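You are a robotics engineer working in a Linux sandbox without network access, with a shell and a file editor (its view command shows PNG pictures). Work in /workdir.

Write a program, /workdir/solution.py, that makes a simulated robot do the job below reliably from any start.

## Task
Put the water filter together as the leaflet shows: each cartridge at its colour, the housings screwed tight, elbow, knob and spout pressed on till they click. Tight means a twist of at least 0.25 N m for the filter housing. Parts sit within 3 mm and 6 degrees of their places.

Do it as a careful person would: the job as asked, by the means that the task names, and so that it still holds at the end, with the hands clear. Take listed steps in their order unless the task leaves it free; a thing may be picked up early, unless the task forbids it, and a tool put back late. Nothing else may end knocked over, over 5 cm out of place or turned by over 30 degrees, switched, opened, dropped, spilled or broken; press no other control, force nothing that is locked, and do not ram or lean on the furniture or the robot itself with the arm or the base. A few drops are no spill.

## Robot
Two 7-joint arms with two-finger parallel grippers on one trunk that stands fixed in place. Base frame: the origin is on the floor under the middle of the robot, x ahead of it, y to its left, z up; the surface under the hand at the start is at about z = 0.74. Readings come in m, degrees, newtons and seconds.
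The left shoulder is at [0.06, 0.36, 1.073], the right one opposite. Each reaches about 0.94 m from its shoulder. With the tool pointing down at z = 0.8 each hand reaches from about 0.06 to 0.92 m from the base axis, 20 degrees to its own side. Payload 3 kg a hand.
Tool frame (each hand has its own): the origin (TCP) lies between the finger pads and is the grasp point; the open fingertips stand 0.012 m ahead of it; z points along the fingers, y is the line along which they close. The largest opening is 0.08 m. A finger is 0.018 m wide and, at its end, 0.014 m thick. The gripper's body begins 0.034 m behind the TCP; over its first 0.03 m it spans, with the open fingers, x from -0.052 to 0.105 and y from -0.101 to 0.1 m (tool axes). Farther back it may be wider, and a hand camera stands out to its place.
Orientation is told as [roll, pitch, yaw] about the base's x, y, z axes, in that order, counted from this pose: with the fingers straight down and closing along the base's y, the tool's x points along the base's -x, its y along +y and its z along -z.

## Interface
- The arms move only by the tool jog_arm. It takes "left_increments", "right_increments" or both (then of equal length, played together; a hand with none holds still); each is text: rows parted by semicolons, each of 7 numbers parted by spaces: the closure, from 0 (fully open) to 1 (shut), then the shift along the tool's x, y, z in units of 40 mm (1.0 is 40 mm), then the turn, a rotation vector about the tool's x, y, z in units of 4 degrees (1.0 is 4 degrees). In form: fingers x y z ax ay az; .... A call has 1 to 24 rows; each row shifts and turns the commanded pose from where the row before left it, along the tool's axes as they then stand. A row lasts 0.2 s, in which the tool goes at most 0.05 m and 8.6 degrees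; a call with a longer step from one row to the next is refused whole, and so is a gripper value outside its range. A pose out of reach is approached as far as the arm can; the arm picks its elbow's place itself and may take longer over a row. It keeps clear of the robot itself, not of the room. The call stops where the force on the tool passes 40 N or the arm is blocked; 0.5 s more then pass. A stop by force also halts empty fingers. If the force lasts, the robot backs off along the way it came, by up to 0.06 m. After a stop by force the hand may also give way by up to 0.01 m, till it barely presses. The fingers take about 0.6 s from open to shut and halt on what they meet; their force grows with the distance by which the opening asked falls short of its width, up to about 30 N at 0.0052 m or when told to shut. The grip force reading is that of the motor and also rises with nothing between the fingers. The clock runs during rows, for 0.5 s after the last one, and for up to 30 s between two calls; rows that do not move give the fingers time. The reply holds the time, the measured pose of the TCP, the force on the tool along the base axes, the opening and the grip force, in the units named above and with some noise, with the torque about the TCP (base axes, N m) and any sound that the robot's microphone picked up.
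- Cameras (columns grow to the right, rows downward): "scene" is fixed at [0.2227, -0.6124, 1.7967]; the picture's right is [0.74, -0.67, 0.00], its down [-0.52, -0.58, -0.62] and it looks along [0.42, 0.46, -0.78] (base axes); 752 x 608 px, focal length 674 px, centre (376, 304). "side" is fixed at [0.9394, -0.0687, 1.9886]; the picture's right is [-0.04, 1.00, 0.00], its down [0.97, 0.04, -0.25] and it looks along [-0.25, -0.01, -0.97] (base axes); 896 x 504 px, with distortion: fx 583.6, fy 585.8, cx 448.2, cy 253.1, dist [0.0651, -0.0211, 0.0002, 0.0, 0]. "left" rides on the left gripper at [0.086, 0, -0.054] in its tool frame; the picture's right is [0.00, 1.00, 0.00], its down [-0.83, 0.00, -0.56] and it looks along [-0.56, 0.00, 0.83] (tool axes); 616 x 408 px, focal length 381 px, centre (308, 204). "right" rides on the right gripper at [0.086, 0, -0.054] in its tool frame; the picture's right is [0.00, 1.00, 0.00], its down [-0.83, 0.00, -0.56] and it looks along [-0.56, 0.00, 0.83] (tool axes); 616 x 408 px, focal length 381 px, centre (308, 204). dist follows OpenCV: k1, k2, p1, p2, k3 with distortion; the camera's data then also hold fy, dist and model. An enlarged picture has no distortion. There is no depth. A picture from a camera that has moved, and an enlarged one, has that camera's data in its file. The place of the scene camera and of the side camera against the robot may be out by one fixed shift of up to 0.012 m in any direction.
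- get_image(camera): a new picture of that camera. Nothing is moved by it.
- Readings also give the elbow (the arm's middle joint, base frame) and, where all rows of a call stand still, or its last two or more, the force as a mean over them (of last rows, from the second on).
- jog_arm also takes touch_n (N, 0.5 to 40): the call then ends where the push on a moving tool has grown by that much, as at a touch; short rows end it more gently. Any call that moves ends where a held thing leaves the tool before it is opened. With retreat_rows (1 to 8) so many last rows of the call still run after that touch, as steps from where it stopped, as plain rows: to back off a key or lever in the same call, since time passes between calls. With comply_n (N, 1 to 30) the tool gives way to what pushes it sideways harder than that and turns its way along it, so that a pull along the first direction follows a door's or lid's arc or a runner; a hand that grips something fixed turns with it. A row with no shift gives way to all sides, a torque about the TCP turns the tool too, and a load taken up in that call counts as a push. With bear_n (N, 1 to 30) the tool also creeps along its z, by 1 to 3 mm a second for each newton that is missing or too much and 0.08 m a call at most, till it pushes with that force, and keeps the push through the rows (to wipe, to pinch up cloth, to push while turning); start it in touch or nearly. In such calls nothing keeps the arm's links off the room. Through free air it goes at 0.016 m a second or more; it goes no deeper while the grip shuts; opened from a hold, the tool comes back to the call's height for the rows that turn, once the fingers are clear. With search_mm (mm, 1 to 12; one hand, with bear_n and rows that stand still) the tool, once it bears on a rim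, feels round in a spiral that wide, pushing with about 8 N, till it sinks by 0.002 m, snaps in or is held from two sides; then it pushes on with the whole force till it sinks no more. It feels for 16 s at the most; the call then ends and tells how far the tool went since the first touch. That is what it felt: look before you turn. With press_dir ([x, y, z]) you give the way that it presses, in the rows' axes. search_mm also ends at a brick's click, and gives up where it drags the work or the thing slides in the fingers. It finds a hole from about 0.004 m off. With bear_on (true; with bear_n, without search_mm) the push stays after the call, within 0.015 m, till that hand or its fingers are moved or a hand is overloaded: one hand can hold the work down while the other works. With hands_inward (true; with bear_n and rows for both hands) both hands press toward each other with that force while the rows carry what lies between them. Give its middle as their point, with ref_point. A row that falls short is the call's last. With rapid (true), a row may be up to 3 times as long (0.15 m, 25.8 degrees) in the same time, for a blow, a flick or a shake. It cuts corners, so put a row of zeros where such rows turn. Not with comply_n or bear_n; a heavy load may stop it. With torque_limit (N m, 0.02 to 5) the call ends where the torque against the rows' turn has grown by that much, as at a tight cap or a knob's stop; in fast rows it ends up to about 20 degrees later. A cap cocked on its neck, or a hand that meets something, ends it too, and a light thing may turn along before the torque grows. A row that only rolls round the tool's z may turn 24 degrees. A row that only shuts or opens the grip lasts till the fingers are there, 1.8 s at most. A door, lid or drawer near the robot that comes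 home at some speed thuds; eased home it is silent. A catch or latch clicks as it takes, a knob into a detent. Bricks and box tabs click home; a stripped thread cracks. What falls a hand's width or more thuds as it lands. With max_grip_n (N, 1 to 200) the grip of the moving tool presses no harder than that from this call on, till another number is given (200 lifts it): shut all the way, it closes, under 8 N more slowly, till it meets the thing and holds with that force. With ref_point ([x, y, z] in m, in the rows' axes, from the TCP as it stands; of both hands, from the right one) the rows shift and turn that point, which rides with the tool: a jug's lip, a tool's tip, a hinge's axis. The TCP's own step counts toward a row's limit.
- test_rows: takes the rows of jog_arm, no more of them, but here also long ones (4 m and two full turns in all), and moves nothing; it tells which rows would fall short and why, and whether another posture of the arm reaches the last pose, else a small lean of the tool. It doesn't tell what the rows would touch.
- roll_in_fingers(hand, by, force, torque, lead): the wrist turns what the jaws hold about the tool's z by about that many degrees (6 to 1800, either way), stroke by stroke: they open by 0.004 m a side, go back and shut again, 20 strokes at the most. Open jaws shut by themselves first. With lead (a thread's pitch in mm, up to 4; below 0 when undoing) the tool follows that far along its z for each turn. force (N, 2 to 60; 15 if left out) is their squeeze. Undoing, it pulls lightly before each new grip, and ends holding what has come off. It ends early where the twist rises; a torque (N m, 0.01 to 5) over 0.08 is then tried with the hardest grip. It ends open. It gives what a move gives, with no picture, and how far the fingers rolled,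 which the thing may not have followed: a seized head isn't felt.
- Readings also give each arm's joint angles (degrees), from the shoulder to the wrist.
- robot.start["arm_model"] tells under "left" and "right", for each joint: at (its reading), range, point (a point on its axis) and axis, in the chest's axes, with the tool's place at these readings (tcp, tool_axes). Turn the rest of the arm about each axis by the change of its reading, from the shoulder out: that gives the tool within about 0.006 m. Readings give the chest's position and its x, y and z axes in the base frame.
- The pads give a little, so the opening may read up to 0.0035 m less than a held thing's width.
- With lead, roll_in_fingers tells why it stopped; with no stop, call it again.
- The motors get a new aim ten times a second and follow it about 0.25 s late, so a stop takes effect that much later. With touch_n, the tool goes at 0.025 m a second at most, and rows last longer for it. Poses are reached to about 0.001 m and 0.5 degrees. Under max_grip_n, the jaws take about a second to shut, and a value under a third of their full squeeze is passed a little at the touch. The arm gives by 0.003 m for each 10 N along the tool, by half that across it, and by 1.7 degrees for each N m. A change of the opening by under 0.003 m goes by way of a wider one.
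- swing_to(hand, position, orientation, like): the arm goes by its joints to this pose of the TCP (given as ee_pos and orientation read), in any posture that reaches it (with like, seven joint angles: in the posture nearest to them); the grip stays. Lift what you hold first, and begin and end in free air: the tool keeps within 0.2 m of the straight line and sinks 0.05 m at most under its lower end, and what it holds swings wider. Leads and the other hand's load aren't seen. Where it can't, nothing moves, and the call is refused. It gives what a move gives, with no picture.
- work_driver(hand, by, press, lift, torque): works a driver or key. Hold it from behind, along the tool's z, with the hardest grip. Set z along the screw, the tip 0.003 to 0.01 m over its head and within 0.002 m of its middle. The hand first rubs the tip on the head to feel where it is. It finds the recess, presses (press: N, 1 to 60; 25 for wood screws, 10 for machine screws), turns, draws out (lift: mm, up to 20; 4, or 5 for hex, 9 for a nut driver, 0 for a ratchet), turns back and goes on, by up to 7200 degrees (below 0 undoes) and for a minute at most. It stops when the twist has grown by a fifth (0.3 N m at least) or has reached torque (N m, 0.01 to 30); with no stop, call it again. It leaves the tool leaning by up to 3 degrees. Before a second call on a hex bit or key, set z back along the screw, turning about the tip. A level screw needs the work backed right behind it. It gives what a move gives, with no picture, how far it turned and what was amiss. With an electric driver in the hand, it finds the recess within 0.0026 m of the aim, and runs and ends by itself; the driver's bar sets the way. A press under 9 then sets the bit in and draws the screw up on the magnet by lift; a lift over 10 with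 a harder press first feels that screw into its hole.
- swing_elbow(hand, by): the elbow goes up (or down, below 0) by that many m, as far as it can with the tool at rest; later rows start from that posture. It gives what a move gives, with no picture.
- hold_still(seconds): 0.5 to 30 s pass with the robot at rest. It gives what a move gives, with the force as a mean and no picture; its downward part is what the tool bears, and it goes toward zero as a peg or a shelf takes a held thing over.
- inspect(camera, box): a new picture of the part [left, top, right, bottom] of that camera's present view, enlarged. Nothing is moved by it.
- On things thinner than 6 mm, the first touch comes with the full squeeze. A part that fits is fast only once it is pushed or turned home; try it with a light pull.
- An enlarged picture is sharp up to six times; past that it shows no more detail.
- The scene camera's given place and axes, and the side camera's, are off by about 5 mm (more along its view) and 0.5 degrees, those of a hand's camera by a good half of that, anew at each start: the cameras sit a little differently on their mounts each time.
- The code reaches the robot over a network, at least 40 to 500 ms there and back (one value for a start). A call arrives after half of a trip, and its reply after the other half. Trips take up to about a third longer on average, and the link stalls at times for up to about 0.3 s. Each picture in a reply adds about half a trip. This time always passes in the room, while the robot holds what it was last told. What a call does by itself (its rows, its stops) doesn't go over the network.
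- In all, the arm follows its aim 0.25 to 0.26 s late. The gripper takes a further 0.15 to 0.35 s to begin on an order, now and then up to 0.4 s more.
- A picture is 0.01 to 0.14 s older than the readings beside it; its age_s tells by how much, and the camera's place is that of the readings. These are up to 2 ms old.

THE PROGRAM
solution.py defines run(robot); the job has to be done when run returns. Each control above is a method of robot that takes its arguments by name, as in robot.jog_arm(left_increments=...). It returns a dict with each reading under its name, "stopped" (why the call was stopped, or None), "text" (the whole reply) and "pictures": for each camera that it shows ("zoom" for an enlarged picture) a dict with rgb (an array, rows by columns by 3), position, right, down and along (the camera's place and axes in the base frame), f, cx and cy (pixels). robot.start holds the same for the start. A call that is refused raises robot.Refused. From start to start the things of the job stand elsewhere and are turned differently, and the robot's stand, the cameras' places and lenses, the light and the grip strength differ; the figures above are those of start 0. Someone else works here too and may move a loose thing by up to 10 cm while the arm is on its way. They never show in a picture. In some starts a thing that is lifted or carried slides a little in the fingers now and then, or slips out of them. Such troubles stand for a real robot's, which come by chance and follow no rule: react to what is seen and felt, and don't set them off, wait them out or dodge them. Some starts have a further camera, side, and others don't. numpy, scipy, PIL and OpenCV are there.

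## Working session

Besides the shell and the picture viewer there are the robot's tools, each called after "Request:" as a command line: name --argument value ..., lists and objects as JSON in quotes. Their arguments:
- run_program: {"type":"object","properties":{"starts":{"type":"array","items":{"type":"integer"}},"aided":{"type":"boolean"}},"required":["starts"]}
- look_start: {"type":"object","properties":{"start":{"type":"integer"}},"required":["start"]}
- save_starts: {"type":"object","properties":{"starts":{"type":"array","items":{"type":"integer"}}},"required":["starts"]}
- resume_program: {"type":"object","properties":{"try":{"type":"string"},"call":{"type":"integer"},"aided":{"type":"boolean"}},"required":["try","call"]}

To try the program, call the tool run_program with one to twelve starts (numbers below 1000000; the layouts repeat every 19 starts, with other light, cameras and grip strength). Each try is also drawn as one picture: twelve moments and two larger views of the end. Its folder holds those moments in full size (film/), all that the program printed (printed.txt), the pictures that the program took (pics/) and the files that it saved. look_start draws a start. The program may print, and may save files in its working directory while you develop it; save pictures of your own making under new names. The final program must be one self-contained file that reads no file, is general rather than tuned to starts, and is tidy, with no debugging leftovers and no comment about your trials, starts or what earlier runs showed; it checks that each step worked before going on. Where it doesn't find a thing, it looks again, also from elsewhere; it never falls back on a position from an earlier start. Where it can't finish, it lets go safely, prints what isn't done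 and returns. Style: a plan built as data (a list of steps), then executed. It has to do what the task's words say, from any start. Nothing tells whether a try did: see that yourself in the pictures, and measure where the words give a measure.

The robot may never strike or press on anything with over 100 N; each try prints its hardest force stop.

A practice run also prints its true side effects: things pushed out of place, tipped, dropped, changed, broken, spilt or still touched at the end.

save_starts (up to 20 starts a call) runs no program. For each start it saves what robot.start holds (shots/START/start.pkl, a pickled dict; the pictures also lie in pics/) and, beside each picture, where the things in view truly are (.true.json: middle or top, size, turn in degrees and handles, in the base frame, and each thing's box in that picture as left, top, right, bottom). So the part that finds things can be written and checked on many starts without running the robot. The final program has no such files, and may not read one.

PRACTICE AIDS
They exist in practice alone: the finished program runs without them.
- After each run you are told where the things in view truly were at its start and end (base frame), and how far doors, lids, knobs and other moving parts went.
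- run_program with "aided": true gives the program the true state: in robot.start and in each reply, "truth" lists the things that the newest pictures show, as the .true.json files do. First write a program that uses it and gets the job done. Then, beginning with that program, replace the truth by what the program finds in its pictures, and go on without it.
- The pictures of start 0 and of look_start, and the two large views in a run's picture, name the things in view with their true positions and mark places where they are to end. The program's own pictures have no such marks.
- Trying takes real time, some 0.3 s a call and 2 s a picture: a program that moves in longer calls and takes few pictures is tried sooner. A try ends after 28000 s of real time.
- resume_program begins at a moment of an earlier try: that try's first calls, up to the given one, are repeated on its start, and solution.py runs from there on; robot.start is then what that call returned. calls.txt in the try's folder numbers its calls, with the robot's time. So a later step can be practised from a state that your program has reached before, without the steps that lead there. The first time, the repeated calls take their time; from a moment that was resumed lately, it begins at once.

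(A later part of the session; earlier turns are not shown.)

```bash
cd /workdir; wc -l src/*.py; cat build.sh; ls dev; cat dev/t_plan.py; cat dev/plan_all.sh
```

```text
   207 src/10_geometry.py
   284 src/20_shapes.py
   215 src/30_arm.py
   307 src/40_vision.py
    42 src/50_plan.py
   221 src/60_scene.py
   380 src/70_planner.py
   191 src/80_worker.py
   379 src/85_fitter.py
  2226 total
#!/bin/bash
# build.sh [RESUME] [STEPS]
cd /workdir; cat src/*.py > solution.py
if [ "$1" != final ]; then echo "RESUME=${1:-None}; STEPS=${2:-None}" >> solution.py; cat dev/harness.py >> solution.py; fi
python -c "import ast;ast.parse(open('/workdir/solution.py').read())"
base.pkl
cal.pkl
ed.py
exp.sh
harness.py
jt.py
lg
lib.py
ln
meas.py
meas2.py
meas3.py
meas4.py
mkdata.py
plan_all.sh
replay.py
sm
t1.py
t2.py
t_base.py
t_drift.py
t_head.py
t_load.py
t_load2.py
t_miss.py
t_miss2.py
t_new.py
t_parts.py
t_plan.py
t_push.py
t_scene.py
t_show.py
t_show2.py
t_show3.py
t_tight.py
t_top.py
t_watch.py
t_why.py
t_why2.py
t_why3.py
t_why4.py
t_why5.py
from lib import *
for s in map(int,sys.argv[1:]):
    st=pickle.load(open(f'/workdir/shots/{s}/start.pkl','rb')); rob=types.SimpleNamespace(start=st)
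    arms=[Arm(rob,n,dict(st)) for n in('left','right')]
    sc=scene_of(s); pl=Planner(sc,arms); out=[]; t0=time.time()
    for step in PLAN:
        for k in range(6):
            if not sc.loose(step.shape): out.append(f'{step.shape.name}:MISSING'); break
            mv=pl.next_move(step)
            if not mv: out.append(f'{step.shape.name}:FAIL'); break
            part,leg=mv
            G,W,O=grasp_table(part.shape); r,c=np.argwhere(np.abs(G-leg.grasp).max((2,3))<1e-9)[0]
            pk=leg.start@leg.grasp; pt=leg.site.pose@turn(Z,leg.facing)@leg.grasp
            fin=leg.site.final and leg.site.step is step; sw='' if leg.sweep is None else f'~{leg.sweep:.0f}'
            out.append(f"{part.shape.name[:3]}{sw}{'' if fin else '>seat' if leg.site.step else '>stand' if tilt(leg.site.pose)<5 else '>lie'}:{leg.arm.name[0]} p{r//len(LEANS)} a{LEANS[r%len(LEANS)]} t{180-tilt(pk):.0f} r{lean_and_roll(pk)[1]:.0f}/{lean_and_roll(pt)[1]:.0f} c{leg.cost:.1f}")
            part.pose=leg.site.pose@turn(Z,leg.facing)
            if leg.site.step and not fin: part.pose=sc.seat(step,step.home+2,leg.facing)
            if fin: part.step=step; part.pose=sc.seat(step,step.home,leg.facing); break
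    print(s,f'{time.time()-t0:.0f}s',' | '.join(out),flush=True)
#!/bin/bash
cd /workdir/dev; export OMP_NUM_THREADS=1
A=${1:-"0 1 2 3 4 5 6 7 8 9"}; B=${2:-"10 11 12 13 14 15 16 17 18"}
python t_plan.py $A > /tmp/plan_a.txt 2>&1 & python t_plan.py $B > /tmp/plan_b.txt 2>&1; wait
cat /tmp/plan_a.txt /tmp/plan_b.txt | python -c "
import sys,re
for l in sys.stdin:
    p=l.strip().split(' | '); h=p[0].split(' ',2); p[0]=h[-1]
    print(*h[:2],' | '.join(x for x in p if '>' in x or '~' in x or not re.search(r' c[01]\.\d$',x)))"
```

```bash
cd /workdir; cat src/70_planner.py
```

```text
# ---------------------------------------------------------------------------------------- planning

SPARE_OPENING = 0.012
STAND_OFF = 0.045
REGRASP_COST = 3.5
PUSH = 0.065


def backed(tool, distance):
    return tool @ frame([0, 0, -distance])


def crowding(gap, least, ample):
    """A cost that starts where a gap is less than ample and is infinite where it is less than least."""
    return np.where(gap < least, np.inf, np.clip((ample - gap) / (ample - least), 0, 1) ** 2)


@cache
def grasp_table(shape):
    """All grasps of a shape by pinch and lean (rows) and azimuth (columns), their widths and own costs."""
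    grasps, costs = [], []
    for pinch in shape.pinches:
        tools = pinch.grasps()
        fingers, spread = finger_balls(pinch.width * MM), finger_balls(pinch.width * MM + SPARE_OPENING)
        allowed = np.isin(LEANS, pinch.leans)[:, None] & np.isin(AZIMUTHS, pinch.azimuths)
        cost = np.where(allowed, pinch.cost + 0.6 * (LEANS[:, None] / 60) ** 2, np.inf)
        cost = cost + np.where(gaps(shape.solids, tools, fingers) < -2 * MM, np.inf, 0)
        for distance in 0, 0.015, 0.03, STAND_OFF:
            cost += 0.25 * crowding(gaps(shape.solids, backed(tools, distance), spread), 2 * MM, 5 * MM)
            cost += 0.25 * crowding(gaps(shape.solids, backed(tools, distance), PALM), 3 * MM, 8 * MM)
        grasps.append(tools)
        costs.append(cost)
    widths = np.repeat([pinch.width * MM for pinch in shape.pinches], len(LEANS))
    return np.concatenate(grasps), widths, np.concatenate(costs)


def blindness(grasps):
    """From 0 to 1: how far the hand's camera fails to see the upright part's foot, or sees it only end on."""
    camera = grasps @ CAMERA_MOUNT
    foot = origin(inverse(camera))
    outside = ramp(np.abs(foot[..., 1]) / np.maximum(foot[..., 2], MM), 0.4, 0.55)
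    return np.maximum(outside, ramp(angle(origin(camera), Z), 22, 10))


def aiming_cost(grasps):
    """High where the camera would look away from the seat, or where the foot hangs unseen or far from the fingers."""
    looking_up, lever = ramp(angle((grasps @ CAMERA_MOUNT)[..., :3, 2], -Z), 66, 76), grasps[..., 2, 3]
    return 9 * np.maximum(looking_up, blindness(grasps) * np.interp(lever, [0.025, 0.06], [0.25, 1.3])) + 20 * (lever > 0.12)


@dataclass(eq=False)
class Site:
    """A place where a part may be put: what it costs to reach it there, and from there on, for each turn of it."""
    pose: np.ndarray
    onward: np.ndarray
    step: Step = None
    final: bool = False
    access: np.ndarray = None

    def options(self):
        return np.array([np.roll(self.access, -index, -1) for index in range(len(AZIMUTHS))])


@dataclass
class Leg:
    """One pick and place; with a sweep (degrees), a swivel on the seat; without a site, a rough pick out of a corner."""
    cost: float
    arm: Arm
    start: np.ndarray
    grasp: np.ndarray
    width: float
    site: Site = None
    facing: float = 0
    sweep: float = None


class Planner:
    """Chooses hands, grasps and stopping places, so that hand and forearm keep clear of the scene."""

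    def __init__(self, scene, arms):
        self.scene, self.arms = scene, arms
        self.failed = []

    def room_cost(self, tools, widths, obstacles):
        """How cramped the hand is at the poses, on its way in and on its way up."""
        costs = np.zeros(len(tools))
        for way, opened in ((np.eye(4), False), (frame([0, 0, -0.02]), False), (frame([0, 0, -STAND_OFF]), True)):
            for rise in (MM, 0.03, 0.07) if way[2, 3] != -0.02 else (MM,):
                for width in np.unique(widths):
                    left = np.flatnonzero(np.isfinite(costs) & (widths == width))
                    poses = moved(tools[left] @ way, rise * Z)
                    fingers = finger_balls(FULL_OPENING if opened else width + SPARE_OPENING)
                    costs[left] = np.maximum(costs[left], crowding(gaps(obstacles, poses, fingers), 0.5 * MM, 7 * MM)
                                             + 2 * crowding(gaps(obstacles, poses, PALM), 4 * MM, 20 * MM))
        return costs

    def arm_cost(self, arm, tools, obstacles):
        """What it costs the arm to be at the poses, to back off from them, and to keep off the other, parked, hand."""
        joints, reached = arm.linkage.solve(tools)
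        reached &= arm.linkage.solve(backed(tools, STAND_OFF), joints, rounds=8)[1]
        cost = 0.5 * arm.linkage.strain(joints) + crowding(arm.linkage.forearm_gap(joints, obstacles), 0, 0.04)
        cost += 1.5 * np.clip(-arm.side * tools[:, 1, 3] - 0.05, 0, None)
        parked = next(origin(other.home) for other in self.arms if other is not arm)
        hand = placed(tools, np.outer([0, -0.12, -0.24], Z))
        cost += crowding(norm((hand - parked)[..., :2]).min(1), 0.27, 0.33)
        for other, tool in self.failed:
            if other is arm:
                alike = (np.degrees(norm(turn_vector(tools @ inverse(tool)))) < 18) & (norm(origin(tools - tool)) < 0.02)
                cost += 1.5 * alike
        return np.where(reached, cost, np.inf), joints

    def access(self, shape, pose, obstacles, wanted=True):
        """For each arm and grasp, the cost of having the hand on a part at the pose."""
        grasps, widths, own = grasp_table(shape)
        costs = np.full((len(self.arms),) + own.shape, np.inf)
        rows, columns = np.nonzero(np.isfinite(own).any(1, keepdims=True) & np.ones(own.shape, bool) & wanted)
        tools = pose @ grasps[rows, columns]
        room = np.where(tools[:, 2, 2] < 0.1, 0, np.inf)
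        room[room == 0] = self.room_cost(tools[room == 0], widths[rows][room == 0], obstacles)
        for cost, arm in zip(costs, self.arms):
            fits = np.isfinite(room) & (norm(placed(tools, [0, 0, -0.3]) - arm.linkage.shoulder) < 0.9)
            if fits.any():
                cost[rows[fits], columns[fits]] = room[fits] + self.arm_cost(arm, tools[fits], obstacles)[0]
        return costs

    def free_spots(self, part, around):
        """Two spots on the bare table in front of the base: well inside its edges, roomy, and near the given point."""
        spots = origin(self.scene.base.pose) + grid(np.arange(-0.247, -0.11, 0.02), np.arange(-0.44, 0.45, 0.02), [0])
        things = self.scene.solids(part)
        things = Solids(things.rods, things.boxes[1:])
        room = things.distance(spots[:, None] + np.array([0.005, 0.04, 0.09])[:, None] * Z, 0.14).min(1)
        rating = np.where(room > 0.05, room - 0.25 * norm(spots[:, :2] - around), -np.inf)
        for _ in range(2):
            if np.isfinite(rating.max()):
                best = spots[rating.argmax()]
                rating[norm(spots - best) < 0.12] = -np.inf
                yield best

    def table_sites(self, part, around):
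        """Sites on free spots: upright if the part can stand, and lying as it lies but facing other ways."""
        for number, spot in enumerate(self.free_spots(part, around)):
            if part.shape.stands:
                yield Site(frame(spot), np.zeros(len(AZIMUTHS)))
            if tilt(part.pose) > 45 and number == 0:
                lying = self.scene.laid_flat(part)
                for bearing in 135, 180, 225:
                    pose = turn(Z, bearing - np.degrees(np.arctan2(lying[1, 2], lying[0, 2]))) @ lying
                    yield Site(part.shape.on_spot(pose, spot), np.where((AZIMUTHS == 0) | (tilt(part.pose) > 135), 1.0, np.inf))

    def goal_site(self, step):
        facing = np.zeros(len(AZIMUTHS)) if step.facing is None else np.where(AZIMUTHS == step.facing % 360, 0, np.inf)
        return Site(self.scene.seat(step, step.let_go), facing, step, final=True)

    def first_leg(self, part, goals, stops=(), without=()):
        """The first leg of the cheapest way to bring the part to one of the goals, by way of stops if need be."""
        shape, obstacles = part.shape, self.scene.solids(part, *without)
        grasps, widths, own = grasp_table(shape)
        starts = [part.pose]
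        if shape in CARTRIDGES.values() and tilt(part.pose) > 30:
            starts.append(part.pose @ shape.upside_down)
        picks = own + np.array([self.access(shape, start, obstacles, np.isfinite(own))
                                + 30 * np.maximum(norm((origin(start @ grasps) - part.middle)[..., :2]) - 0.015, 0)
                                for start in starts])
        if not np.isfinite(picks).any():
            return None
        sites, leg, stops = list(goals), None, iter(stops)
        for regrasps in range(4):
            for site in sites:
                if site.access is None:
                    site.access = self.access(shape, site.pose, obstacles)
                    site.access += aiming_cost(grasps) if site.step else 0.3 * blindness(grasps)
            ahead = np.array([site.options() for site in sites])
            if regrasps == 0:
                values = np.array([site.onward for site in sites])
            else:
                entry = np.array([site.onward for site in sites])
                stopping = entry + REGRASP_COST + (ahead + own + held).min((2, 3, 4))
                values = np.where(np.array([site.final for site in sites])[:, None], entry, stopping)
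            totals = (ahead + values[..., None, None, None]).reshape((-1,) + ahead.shape[2:])
            held = totals.min(0)
            start, arm, row, column = np.unravel_index((picks + held).argmin(), picks.shape)
            cost = (picks + held).min()
            if np.isfinite(cost):
                site, facing = divmod(totals[:, arm, row, column].argmin(), len(AZIMUTHS))
                leg = Leg(cost, self.arms[arm], starts[start], grasps[row, column], widths[row], sites[site], AZIMUTHS[facing])
                if cost < picks.min() + (regrasps + 1) * REGRASP_COST + 1:
                    break
            sites += list(stops)
        return leg

    def handiest(self, arm, poses, short=3 * MM):
        """Of these poses for the arm's load, the one to which the hand can best bring it as it now holds it, or None."""
        tools, obstacles = moved(poses, short * Z) @ inverse(arm.hold), self.scene.solids(arm.load)
        costs = self.room_cost(tools, np.full(len(tools), arm.opening), obstacles) + self.arm_cost(arm, tools, obstacles)[0]
        return poses[(costs + apart(tools, arm.tool)[1] / 60).argmin()] if np.isfinite(costs).any() else None

    def resting_place(self, arm):
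        """A pose on a free spot of the table in which the arm can leave its load: at rest, or else as it now hangs."""
        shape, spots = arm.load.shape, list(self.free_spots(arm.load, [0.5, 0.2 * arm.side]))
        at_rest = [np.eye(4)] * shape.stands + [rests[0] for rests in shape.rests if tilt(rests[0]) > 85]
        for attitudes in (at_rest, [arm.tool @ arm.hold]) if spots else ():
            poses = [shape.on_spot(turned, spot) for spot in spots for attitude in attitudes
                     for turned in turn(Z, all_round(20)) @ attitude]
            pose = self.handiest(arm, np.array(poses), short=8 * MM)
            if pose is not None:
                return pose
        raise Trouble("the table has no free spot")

    def ring_costs(self, arm, tools, widths, obstacles):
        """For poses that follow each other (first axis): each one's cost, and whether the joints flow on to the next."""
        flat, shape = tools.reshape(-1, 4, 4), tools.shape[:-2]
        costs, joints = self.arm_cost(arm, flat, obstacles)
        costs += self.room_cost(flat, np.broadcast_to(widths, shape).ravel(), obstacles)
        joints = joints.reshape(shape + (7,))
        return costs.reshape(shape), np.abs(np.roll(joints, -1, 0) - joints).max(-1) < np.radians(28)

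    def swivel_leg(self, part, step):
        """The leg that turns a perched part on its seat, the short way or the long, till it faces as it should."""
        scene, legs = self.scene, []
        grasps, widths, own = grasp_table(part.shape)
        rows, columns = np.nonzero(np.isfinite(own) & (angle(grasps[..., :3, 2], -Z) < 35))
        now = scene.facing(part)
        short = 0 if step.facing is None else wrapped(step.facing - now)
        for sweep in [short] if abs(short) < 60 else [short, short - 360 * np.sign(short)]:
            facings = now + np.linspace(0, sweep, int(abs(sweep) / 18) + 2)
            poses = scene.seat(step, step.home + 3, facings)
            if scene.leeway(step, facings[1:]).min() > 2 * MM:
                for arm in self.arms:
                    costs, flows = self.ring_costs(arm, poses[:, None] @ grasps[rows, columns], widths[rows], scene.solids(part))
                    costs = np.where(flows[:-1].all(0), costs.max(0) + own[rows, columns] + abs(sweep) / 360, np.inf)
                    row, column = rows[costs.argmin()], columns[costs.argmin()]
                    legs.append(Leg(costs.min(), arm, poses[0], grasps[row, column], widths[row], self.goal_site(step),
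                                    now + sweep, sweep))
        return min((leg for leg in legs if leg.cost < 6), key=lambda leg: leg.cost, default=None)

    def toward_seat(self, part, step, without=()):
        """A part that has to face a certain way may first be perched on its seat facing another.

        From there it is swivelled, if the hand has room for that, or else picked up anew.
        """
        scene = self.scene
        goals, stops = [self.goal_site(step)], self.table_sites(part, [0.52, 0.4 * part.pose[1, 3]])
        if step.finish == "click" and scene.perched(part, step):
            leg = self.swivel_leg(part, step)
            if leg:
                return leg
        elif step.facing is not None:
            perch = replace(step, let_go=step.home + 7, finish="lay")
            pose, barred = scene.seat(perch, perch.let_go), np.where(scene.leeway(step, AZIMUTHS) > 0.012, 0, np.inf)
            if part.shape.edges[:, 2].max() > HOUSING.edges[:, 2].max():
                goals.append(Site(pose, barred + REGRASP_COST, perch, final=True))
            else:
                stops = [Site(pose, barred + 1, perch), *stops]
        return self.first_leg(part, goals, stops, without)

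    def out_of_the_way(self, part):
        sites = list(self.table_sites(part, [0.44, 0.6 * part.pose[1, 3]]))
        for site in sites:
            site.final, site.onward = True, site.onward * REGRASP_COST
        return self.first_leg(part, sites) if sites else None

    def next_move(self, step):
        """The part to move next (the step's own, or one that is in the way), and its leg unless it is cornered."""
        scene = self.scene
        seat = origin(scene.seat(step, step.home))
        own_parts = sorted(scene.loose(step.shape), key=lambda part: norm(part.middle - seat))
        for part in self.must_go_first(step):
            leg = self.out_of_the_way(part)
            if leg or self.rough_leg(part) or self.best_push(part):
                return part, leg
        legs = []
        for part in own_parts:
            legs += [(part, leg) for leg in [self.toward_seat(part, step)] if leg]
            if legs and legs[-1][1].cost < 2:
                break
        if legs:
            return min(legs, key=lambda pair: pair[1].cost)
        for part in own_parts:
            near = [other for other in scene.loose() if other is not part and
                    min(norm(other.middle - part.middle), norm(other.middle - seat)) < 0.17]
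            for other in sorted(near, key=lambda other: norm(other.middle - part.middle)):
                if self.toward_seat(part, step, without=[other]):
                    leg = self.out_of_the_way(other)
                    if leg:
                        return other, leg
        return own_parts[0], None

    def rough_leg(self, part):
        """The leg, if there is one, that pinches a cornered part anyhow, just to get it out."""
        solids, obstacles = part.shape.solids.at(part.pose), self.scene.solids(part)
        leans = turn(X, [-15, 0, 15])[:, None] @ turn(Y, np.arange(-50, 51, 10))
        attitudes, legs = (turn(Z, all_round(6))[:, None, None] @ leans @ POINTING_DOWN).reshape(-1, 4, 4), []
        for a, b, radius, _ in (piece for piece in solids.rods if norm(piece[1] - piece[0]) > 0.015):
            for share, depth, extra in grid([0.2, 0.5, 0.8], [0.003, 0.008], [-0.003, 0.004, 0.011]):
                width = min(2 * radius + extra, FULL_OPENING - SPARE_OPENING)
                tools = backed(moved(attitudes, a + share * (b - a)), depth)
                tools = tools[(np.abs(tools[:, :3, 1] @ unit(b - a)) < 0.7) & (gaps(solids, tools, PALM) > 3 * MM)
                              & (gaps(solids, tools, finger_balls(width + SPARE_OPENING)) > 1.5 * MM)]
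                costs = (self.room_cost(tools, np.full(len(tools), width), obstacles) + 2 * (tools[:, :3, 1] @ unit(b - a)) ** 2
                         + 30 * norm((origin(tools) - part.middle)[:, :2]) + 60 * depth)
                best = np.argsort(costs)[:min(np.isfinite(costs).sum(), 40)]
                for arm in self.arms if len(best) else []:
                    totals = costs[best] + self.arm_cost(arm, tools[best], obstacles)[0]
                    legs.append(Leg(totals.min(), arm, part.pose, inverse(part.pose) @ tools[best[totals.argmin()]], width))
        return min((leg for leg in legs if np.isfinite(leg.cost)), key=lambda leg: leg.cost, default=None)

    def push_along(self, part, way, obstacles):
        """For a level push of the part: the cost, the arm, and the pose of its shut fingers behind the part."""
        skin, across = placed(part.pose, part.shape.skin[:, :3]) - part.middle, np.cross(Z, way)
        leans = spin(np.radians(grid([-20, 0, 20], [-40, -20, 0, 20], [0])))
        attitudes = (leans[:, None] @ turn(Z, all_round(15)) @ POINTING_DOWN).reshape(-1, 4, 4)
        fingers, tools = finger_balls(0), []
        centres = rotated(attitudes, fingers[:, :3])
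        front = np.where(fingers[:, 2] > -0.01, centres @ way + fingers[:, 3], -1).max(1)
        bottom = (centres[..., 2] - fingers[:, 3]).min(1)
        for aside, share in grid([-0.007, 0, 0.007], [0.15, 0.4]):
            rear = (skin @ way)[np.abs(skin @ across - aside) < 0.01].min(initial=0) - 3 * MM
            height = skin[:, 2].min() + share * min(np.ptp(skin[:, 2]), 0.03)
            behind = aside * across + np.outer(rear - front, way) + np.outer(height - bottom, Z)
            tools += list(moved(attitudes, part.middle + behind))
        tools, room = np.array(tools), np.zeros(len(tools))
        for share, rise in grid([0, 0.5, 1], [0, 0.04, 0.08]):
            poses = moved(tools, share * PUSH * way + rise * Z)
            room = np.maximum(room, crowding(gaps(obstacles, poses, fingers), 0.5 * MM, 6 * MM)
                              + crowding(gaps(obstacles, poses, PALM), 6 * MM, 20 * MM))
            tools, room = tools[np.isfinite(room)], room[np.isfinite(room)]
            if not len(tools):
                return np.inf, None, None
        costs = np.array([room + (tilt(tools) - 180) ** 2 / 40 ** 2 + self.arm_cost(arm, tools, obstacles)[0]
                          + self.arm_cost(arm, moved(tools, PUSH * way), obstacles)[0] for arm in self.arms])
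        arm, tool = np.unravel_index(costs.argmin(), costs.shape)
        return costs.min(), self.arms[arm], tools[tool]

    def best_push(self, part):
        """The arm, its pose and the way for pushing a part that no grasp reaches to where one does, if there are such."""
        obstacles, own, options = self.scene.solids(part), grasp_table(part.shape)[2], []
        skin = placed(part.pose, part.shape.skin[:, :3]) + 3 * MM * Z
        for way in rotated(turn(Z, all_round(15)), X):
            squeeze = np.maximum(-obstacles.distance(skin + np.linspace(0, PUSH, 7)[:, None, None] * way).min(1), 0)
            if squeeze.max() < squeeze[0] + 3 * MM:
                cost, arm, tool = self.push_along(part, way, obstacles)
                if np.isfinite(cost):
                    later = self.access(part.shape, moved(part.pose, (PUSH - 0.008) * way), obstacles, np.isfinite(own)) + own
                    options.append((cost + min(later.min(), 6) + squeeze.max() / MM, arm, tool, way))
        return min(options, key=lambda option: option[0])[1:] if options else None

    def longest_stroke(self, part):
        """The arm, and its grasps on a seated housing's cap in clockwise order, for the longest turn in one go."""
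        grasps, widths, own = grasp_table(part.shape)
        pose, obstacles, strokes = frame(origin(part.pose), self.scene.base.pose[:3, :3]), self.scene.solids(part), []
        for row in np.flatnonzero(np.abs(LEANS) <= 30):
            tools = pose @ grasps[row, ::-1]
            for arm in self.arms:
                costs, flows = self.ring_costs(arm, tools, widths[row], obstacles)
                linked = flows & (np.maximum(costs, np.roll(costs, -1)) < 2.5)
                for first in np.flatnonzero(linked & ~np.roll(linked, 1)):
                    run = (first + np.arange(np.roll(linked, -first).argmin() + 1)) % len(tools)
                    strokes.append((len(run) * (1 - abs(LEANS[row]) / 60) - costs[run].mean(), arm, grasps[row, ::-1][run]))
        if not strokes:
            raise Trouble("no hand can turn it")
        return max(strokes, key=lambda stroke: stroke[0])[1:]

    def must_go_first(self, step):
        """Loose parts that lie on the step's seat, or that could hardly be picked up once the step is done."""
        seated = step.shape.solids.at(self.scene.seat(step, step.home))
        column = Solids([rod((*step.spot, step.home), (*step.spot, 200), 32)]).at(self.scene.base.pose)
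        for part in self.scene.loose():
            if part.shape is step.shape:
                continue
            gap = gaps(column, part.pose, part.shape.skin)
            if gap < 0.004:
                yield part
            elif gap < 0.1 and step.shape is not RING:
                own, fixtures = grasp_table(part.shape)[2], self.scene.solids(*self.scene.loose())
                now, later = ((self.access(part.shape, part.pose, obstacles, np.isfinite(own)) + own).min()
                              for obstacles in (fixtures, fixtures + seated))
                if later >= now + 2:
                    yield part
```

```bash
cd /workdir; cat src/85_fitter.py
```

```text
# -------------------------------------------------------------------------------------- the skills

SIGHTING = 24
TIGHT = 0.42
PITCH = 3 * MM
CAP_OPENING = 0.068
GROPING = [rotated(turn(Z, bearing), radius * MM * X) for radius, step in ((1.1, 60), (2.2, 40)) for bearing in all_round(step)]


def centred(hold, grasp):
    """The part's pose in the tool's frame once the closing pads have squared it up between them."""
    error = hold @ grasp
    return frame(origin(error) * [1, 0, 1]) @ spin(turn_vector(error) * Y) @ inverse(grasp)


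class Fitter(Worker):
    """Picks parts up, puts them on their seats and finishes them there."""

    def watch(self, arm, part, views=(), guesses=()):
        """Takes a close view of a part that rests, and refits it.  Raises Trouble if it is not there."""
        scene, shape, screens = self.scene, part.shape, self.scene.solids(part)
        loose = not len(guesses)
        flat = scene.ways_to_rest(part) if loose else []
        guesses = [*guesses, part.pose]
        if tilt(part.pose) < 20:
            guesses += [part.pose @ twin for twin in shape.twins[1:] if not origin(twin).any()]
        if shape.glossy:
            guesses += list(about(origin(part.pose), turn(Z, [-12, -7, -3, 3, 7, 12])) @ part.pose)
        views = [*views, self.close_view(arm, shape, guesses + flat)]
        score, pose = likeliest(shape, guesses, views, screens, flat)
        newest = views[-1].match(shape, pose, 0.8 * MM, screens)
        if score < 0.7 * CONVINCING or newest and newest.shown.sum() > 12 and newest.agreement.mean() < 0.15:
            scene.refute(part)
            raise Trouble(f"the {part.shape.name} is not where it was")
        if loose and shape is KNOB:
            flipped = pose @ shape.upside_down
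            if evidence(shape, flipped, views, screens) > evidence(shape, pose, views, screens) + 1:
                pose = flipped
        part.pose = scene.steadied(part, pose, views)

    def examine(self, part):
        """Refits a part from close views taken round it."""
        arm = self.nearest_arm(part.middle)
        views = [self.close_view(arm, part.shape, [part.pose])
                 for station in ROUNDABOUT if self.views_from(arm, part.middle, [station])]
        self.watch(arm, part, views[:-1])

    def see_load(self, arm, view):
        """Refits the load's pose in the fingers.  It takes clear evidence to believe that it has slid or swivelled."""
        shape, screens = arm.load.shape, self.scene.solids(arm.load)

        def refit(slides, swivels, reaches, slack):
            guesses = [moved(view.tool, -slide * MM * Z) @ turn(Y, swivel) @ arm.hold for slide, swivel in grid(slides, swivels)]
            poses = [fit(shape, guess, [view], reaches + FINE, slack, screens, view.tool) for guess in guesses]
            pinched = [gaps(shape.solids.at(pose), view.tool, pad_points(arm.opening)) < 1.5 * MM for pose in poses]
            scores = np.array([evidence(shape, pose, [view], screens) for pose in poses]) * (len(poses) == 1 or pinched)
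            return scores.max(), poses[scores.argmax()]

        slack = (0.7, 0.3, 1.2), (0.6, 0.6 if shape.glossy else 2, 1.5)
        score, pose = refit([0], [0], NEAR[2:], slack)
        rival, shifted = refit([-5, -2.5, 0, 2.5], [0] if shape.glossy else [-5, 0, 5], NEAR[1:], slack)
        if rival > 1.3 * score + 6:
            pose = shifted
        if support(shape, pose, [view], screens, whole=False) < 0.42:
            rival, shifted = refit([-7, 0, 7, 14, 21], [-24, -12, 0, 12, 24], WIDE[1:], ((5, 0.4, 5), (1, 10, 2)))
            if rival > score + 10 and support(shape, shifted, [view], screens, whole=False) > 0.62:
                pose = shifted
        arm.hold = inverse(view.tool) @ pose
        self.check(arm, None, "looking")

    def reach_for(self, arm, tool, opening):
        """From the stand-off, brings the fingers round a part."""
        way = tool[:3, 2]
        arm.closure = 1 - min(opening / FULL_OPENING, 1)
        arm.go(backed(tool, STAND_OFF - 0.005), rest=2)
        touched = arm.go(backed(tool, 0.011), touch_n=8) or arm.steer(tool, way, touch_n=8)
        if dot(origin(tool) - origin(arm.tool), way) > 0.003:
            raise Trouble(f"reaching: {touched}")

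    def approach(self, part, leg):
        """Brings the hand to its stand-off and sees the part from two sides on the way."""
        arm, part.pose = leg.arm, leg.start
        stand_off = backed(part.pose @ leg.grasp, STAND_OFF)
        arm.closure = 0
        self.step_aside(arm, stand_off)
        if self.scene.review([self.look(arm)]):
            raise Trouble("things have been moved")
        views = [self.close_view(arm, part.shape, [part.pose])]
        self.travel(arm, stand_off)
        self.watch(arm, part, views)
        shift, swivel = apart(part.pose @ leg.grasp, leg.start @ leg.grasp)
        gap = gaps(self.scene.solids(part), part.pose @ leg.grasp, finger_balls(leg.width + SPARE_OPENING))
        if shift > 0.008 or swivel > 12 or gap < -1.5 * MM:
            raise Trouble(f"the {part.shape.name} lies otherwise than planned")

    def take_hold(self, part, leg):
        """Closes the fingers on the part.  If they meet it too soon or otherwise than planned, it has to be found anew."""
        arm = leg.arm
        try:
            self.reach_for(arm, part.pose @ leg.grasp, leg.width + SPARE_OPENING)
            arm.grip(0, max_grip_n=200)
            if abs(arm.opening - leg.width) > (0.004 if leg.site else 0.016):
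                raise Trouble(f"the fingers closed to {arm.opening:.3f} m on the {part.shape.name}")
        except Trouble:
            self.scene.refute(part)
            raise
        arm.load, arm.hold, arm.heard = part, centred(inverse(arm.tool) @ part.pose, leg.grasp), ""
        part.step, part.fast = None, False

    def pick(self, part, leg):
        arm, tool = leg.arm, part.pose @ leg.grasp
        self.take_hold(part, leg)
        if arm.shift(0.03 * Z, touch_n=15) and arm.opening > 0.004:
            arm.go(tool, GENTLE, touch_n=20)
            arm.load = None
            raise Trouble(f"the {part.shape.name} does not come up")
        self.check(arm, None, "lifting")
        self.draw_out(arm)

    def draw_out(self, arm):
        """Slides the load sideways, if need be, to where nothing hangs over it."""
        cloud, obstacles = arm.cloud(droop=0), self.scene.solids(arm.load)
        wanted = min(gaps(obstacles, arm.tool, cloud) - MM, 6 * MM)
        for distance, bearing in grid([0, 0.03, 0.06, 0.09], [180, 150, 210, 120, 240, 90, 270]):
            slide = rotated(turn(Z, bearing), distance * X)
            way = arm.line([moved(arm.tool, slide), moved(arm.tool, slide + 0.15 * Z)], stride=0.01)
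            if gaps(obstacles, np.array(way), cloud).min() > wanted:
                return self.check(arm, distance and arm.shift(slide, touch_n=10), "drawing it out")
        return None

    def lift_out(self, part, leg):
        """Takes a cornered part out with a rough pinch and sets it aside.  It has to be found anew."""
        self.planner.failed.append((leg.arm, leg.start @ leg.grasp))
        self.approach(part, leg)
        self.pick(part, leg)
        self.free_hand(leg.arm)

    def push_free(self, part):
        """With shut fingers, pushes a part that no grasp reaches gently along the table.  It has to be found anew."""
        push = self.planner.best_push(part)
        try:
            if not push:
                raise Trouble(f"no hand gets at the {part.shape.name}")
            arm, tool, way = push
            arm.grip(0)
            self.travel(arm, moved(tool, 0.05 * Z))
            self.planner.failed.append((arm, tool))
            self.check(arm, arm.go(moved(tool, 0.01 * Z), touch_n=5) or arm.steer(tool, Z, touch_n=5), "getting behind it")
            arm.shift(PUSH * way, touch_n=8)
            arm.go([moved(arm.tool, -4 * MM * way + rise * Z) for rise in (0, 0.05)], GENTLE)
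            arm.grip(FULL_OPENING)
        finally:
            self.scene.lose(part)

    def sight(self, arm, step):
        """Takes one close view of the load's foot and the seat, and refits both."""
        skin = arm.load.shape.skin[:, :3]
        mouth = placed(self.scene.seat(step, step.rim), grid(*[[-0.024, 0.024]] * 2, [0]))
        view = self.look(arm, np.vstack([mouth, placed(arm.tool @ arm.hold, skin[skin[:, 2] < 0.05])]))
        self.see_load(arm, view)
        self.see_base([view], 1.5)

    def present(self, arm, step, facing):
        """Brings the load upright over the seat, near enough to take aim.  Returns the way that it faces."""
        scene, facings = self.scene, all_round(10) if step.facing is None else np.zeros(1)
        self.hover(arm, scene.seat(step, step.rim + SIGHTING, facing) @ inverse(arm.hold))
        view = self.look(arm)
        self.see_load(arm, view)
        if not self.see_base([view], 5):
            self.find_base([other for other in self.arms if other is not arm])
        seat = self.planner.handiest(arm, scene.seat(step, step.let_go, facing + facings))
        if seat is None:
            raise Trouble(f"the {step.shape.name} sits awkwardly in the fingers")
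        facing = heading(inverse(scene.base.pose) @ seat)
        self.travel(arm, scene.seat(step, step.rim + SIGHTING, facing) @ inverse(arm.hold))
        return facing

    def feel_in(self, arm, step, aim, spread):
        """Lowers the load at the aim and, while it meets the rim, at points round it.  Tells whether it went in."""
        touched = arm.steer(aim, Z, origin(arm.hold), touch_n=4) or arm.shift(-6.5 * MM * Z, rest=1, touch_n=3)
        for offset in GROPING:
            self.check(arm, None, "lowering")
            if not touched or "snap" in arm.heard or self.scene.misfit(arm.load, step)[2] < step.rim - 3:
                return True
            caught = arm.go(moved(aim, spread * offset + (arm.tool[2, 3] - aim[2, 3] + 2.5 * MM) * Z), rest=1, touch_n=7)
            touched = not caught and arm.shift(-6 * MM * Z, rest=1, touch_n=3)
        return False

    def put_on_seat(self, arm, step, facing):
        """Aims the load at its seat, feels it past the rim and lowers it; if it does not go in straight, aims anew."""
        scene = self.scene
        for spread in 1, 1.55:
            facing = self.present(arm, step, facing)
            self.sight(arm, step)
            if self.feel_in(arm, step, scene.seat(step, step.rim + 2, facing) @ inverse(arm.hold), spread):
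                if step.shape is RING:
                    self.sight(arm, step)
                _, lean, height = scene.misfit(arm.load, step)
                if lean < 7:
                    arm.shift(min(step.let_go - 1.5 - height, 0) * MM * Z, touch_n=4)
                    return self.check(arm, None, "lowering")
            self.check(arm, arm.shift(SIGHTING * MM * Z, touch_n=10), "drawing back")
        raise Trouble(f"the {step.shape.name} does not go onto its seat")

    def swivel(self, part, leg):
        """Takes hold of a perched part, raises it clear of the catch, and turns it till it faces as it should."""
        arm, step, scene = leg.arm, leg.site.step, self.scene
        height, facing = scene.misfit(part, step)[2], scene.facing(part)
        part.pose = scene.seat(step, height, facing)
        self.take_hold(part, leg)
        self.check(arm, arm.shift((step.home + 8 - height) * MM * Z), "raising")
        sweep = leg.sweep + wrapped(leg.facing - facing - leg.sweep)
        self.check(arm, self.twist(arm, origin(part.pose), -sweep, 8, rest=1), "swivelling")

    def put_on_table(self, arm, pose):
        self.hover(arm, moved(pose, 0.025 * Z) @ inverse(arm.hold))
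        self.see_load(arm, self.look(arm))
        self.travel(arm, moved(pose, 0.025 * Z) @ inverse(arm.hold))
        arm.shift(-0.038 * Z, touch_n=3)
        self.check(arm, None, "setting down")

    def let_go(self, arm):
        """Opens the fingers and draws them back till the camera has the part in view."""
        arm.load = None
        arm.grip(min(arm.opening + SPARE_OPENING, FULL_OPENING))
        stopped = arm.go(backed(arm.tool, STAND_OFF), GENTLE)
        arm.closure = 0
        self.check(arm, stopped or arm.play([arm.tool], rest=2), "letting go")

    def carry(self, part, leg):
        """One leg: pick the part up, put it down, and see where it has come to rest."""
        arm, step = leg.arm, leg.site.step
        self.planner.failed.append((arm, leg.start @ leg.grasp))
        self.approach(part, leg)
        if step and self.scene.seated(step):
            return
        if leg.sweep is not None:
            self.swivel(part, leg)
        elif step:
            self.pick(part, leg)
            self.put_on_seat(arm, step, leg.facing)
        else:
            self.pick(part, leg)
            self.put_on_table(arm, leg.site.pose @ turn(Z, leg.facing))
        if step and step.finish == "click":
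            self.click(arm)
        self.let_go(arm)
        part.fast = arm.heard.rfind("snap") > arm.heard.rfind("pop")
        self.look_back(arm, part, step)
        self.planner.failed.pop()

    def look_back(self, arm, part, step=None):
        """Sees from two sides where a part that was just let go has come to rest."""
        guesses = self.scene.ways_to_sit(step, part) if step else []
        views = [self.close_view(arm, part.shape, [part.pose, *guesses])]
        self.step_aside(arm, arm.tool)
        if step:
            self.see_base([*views, self.look(arm)], 1.5)
        self.watch(arm, part, views, guesses)

    def click(self, arm):
        """Presses the load down, harder each time, till it is heard to snap, and then a little more."""
        for force in 6, 12, 20:
            if "snap" not in arm.heard:
                arm.shift(-0.012 * Z, touch_n=force)
                self.check(arm, None, "pressing")
        self.check(arm, arm.shift(-1.5 * MM * Z, rest=1), "pressing")

    def twist(self, arm, centre, degrees, pace, pitch=0, **options):
        """Turns the hand clockwise round the upright axis through the centre, sinking by the pitch for each turn."""
        angles = np.linspace(0, degrees, int(abs(degrees) / pace) + 2)[1:]
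        drops = angles[:, None] / 360 * pitch * Z
        return arm.play(moved(about(centre, turn(Z, -angles)) @ arm.tool, -drops), **options)

    def tighten(self, arm, centre):
        """Turns on with a firm grip, a little at a time.  Tells whether the twist came up to TIGHT."""
        arm.grip(0, max_grip_n=20)
        torques = [0]
        while len(torques) < 5 or len(torques) < 14 and max(torques[-2:]) > 0.1:
            self.twist(arm, centre, 1.8 if torques[-1] < 1.3 * TIGHT else 0.6, 2)
            torques.append(arm.read("moment")[2])
            if sum(torques[-3:]) > 3 * TIGHT:
                return True
        return False

    def screw(self, part, step):
        """Screws a housing down in strokes, with a light grip that slips when it seats, and tightens it."""
        scene = self.scene
        arm, grasps = self.planner.longest_stroke(part)
        height, sweep = scene.misfit(part, step)[2], min(10 * (len(grasps) - 3), 300)
        self.hover(arm, backed(scene.seat(step, height) @ grasps[0], STAND_OFF))
        if not self.see_base([self.look(arm)], 3):
            self.find_base([arm])
        self.travel(arm, backed(scene.seat(step, height) @ grasps[0], STAND_OFF))
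        self.reach_for(arm, scene.seat(step, height) @ grasps[0], CAP_OPENING)
        for _ in range(int(1500 / sweep) + 2):
            centre, start = origin(scene.seat(step, height)), arm.tool
            arm.grip(0, max_grip_n=8)
            stopped = self.twist(arm, centre, sweep, 20.5, PITCH, rapid=True, torque_limit=0.12)
            part.fast = (stopped or height < step.home + 0.1) and self.tighten(arm, centre)
            turned = (heading(start @ inverse(arm.tool)) + 10) % 360 - 10
            height = max(height - turned / 360 * PITCH / MM, step.home)
            if part.fast:
                break
            arm.grip(CAP_OPENING)
            self.twist(arm, centre, -max(turned, 1), 24, rapid=True)
            arm.steer(scene.seat(step, height) @ grasps[0], Z)
        part.pose = scene.seat(step, height)
        self.let_go(arm)
        self.look_back(arm, part, step)
        if not scene.on_seat(part, step):
            part.step = None
        return part.fast and part.step and scene.misfit(part, step)[2] < step.home + 2.5

    def advance(self, step):
        """Makes the step's next move.  Tells whether the step is done."""
        scene = self.scene
        self.look_for_lost()
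        part = scene.seated(step)
        if part:
            return step.finish != "screw" or self.screw(part, step)
        if not scene.loose(step.shape):
            self.search(step.shape)
            if not scene.loose(step.shape):
                raise Trouble(f"no {step.shape.name} is to be seen")
            return False
        part, leg = self.planner.next_move(step)
        if not leg:
            self.examine(part)
            part, leg = self.planner.next_move(step)
        leg = leg or self.planner.rough_leg(part)
        if not leg:
            self.push_free(part)
        elif leg.site:
            self.carry(part, leg)
        else:
            self.lift_out(part, leg)
        return False

    def free_hand(self, arm):
        """Puts the hand's load, if it still has one, down on a free spot, and opens the fingers."""
        part = arm.load
        arm.wait(1)
        if part and arm.opening > 0.004:
            self.attempt("setting it aside", lambda: self.put_on_table(arm, self.planner.resting_place(arm)))
        self.let_go(arm)
        if part:
            self.scene.lose(part)

    def attempt(self, name, action):
        """The action's result, or None if it ran into trouble."""
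        try:
            return action()
        except (Trouble, self.robot.Refused) as trouble:
            print(f"{name}: {trouble}")
            return None

    def persist(self, name, action, tries):
        """Repeats the action till it succeeds, and frees the hands after each mishap."""
        for _ in range(tries):
            if self.attempt(name, action):
                return True
            for arm in self.arms:
                if arm.load or arm.closure:
                    self.attempt("freeing the hand", lambda: self.free_hand(arm))
        return False


def run(robot):
    fitter = Fitter(robot)
    to_do = list(PLAN)
    if fitter.persist("looking round", fitter.get_ready, tries=3):
        while to_do and fitter.persist(to_do[0].name, lambda: fitter.advance(to_do[0]), tries=20):
            to_do.pop(0)
    for arm in fitter.arms:
        fitter.attempt("parking", lambda: fitter.park(arm))
    print("Not done: " + "; ".join(step.name for step in to_do) if to_do else "The water filter is put together.")
```

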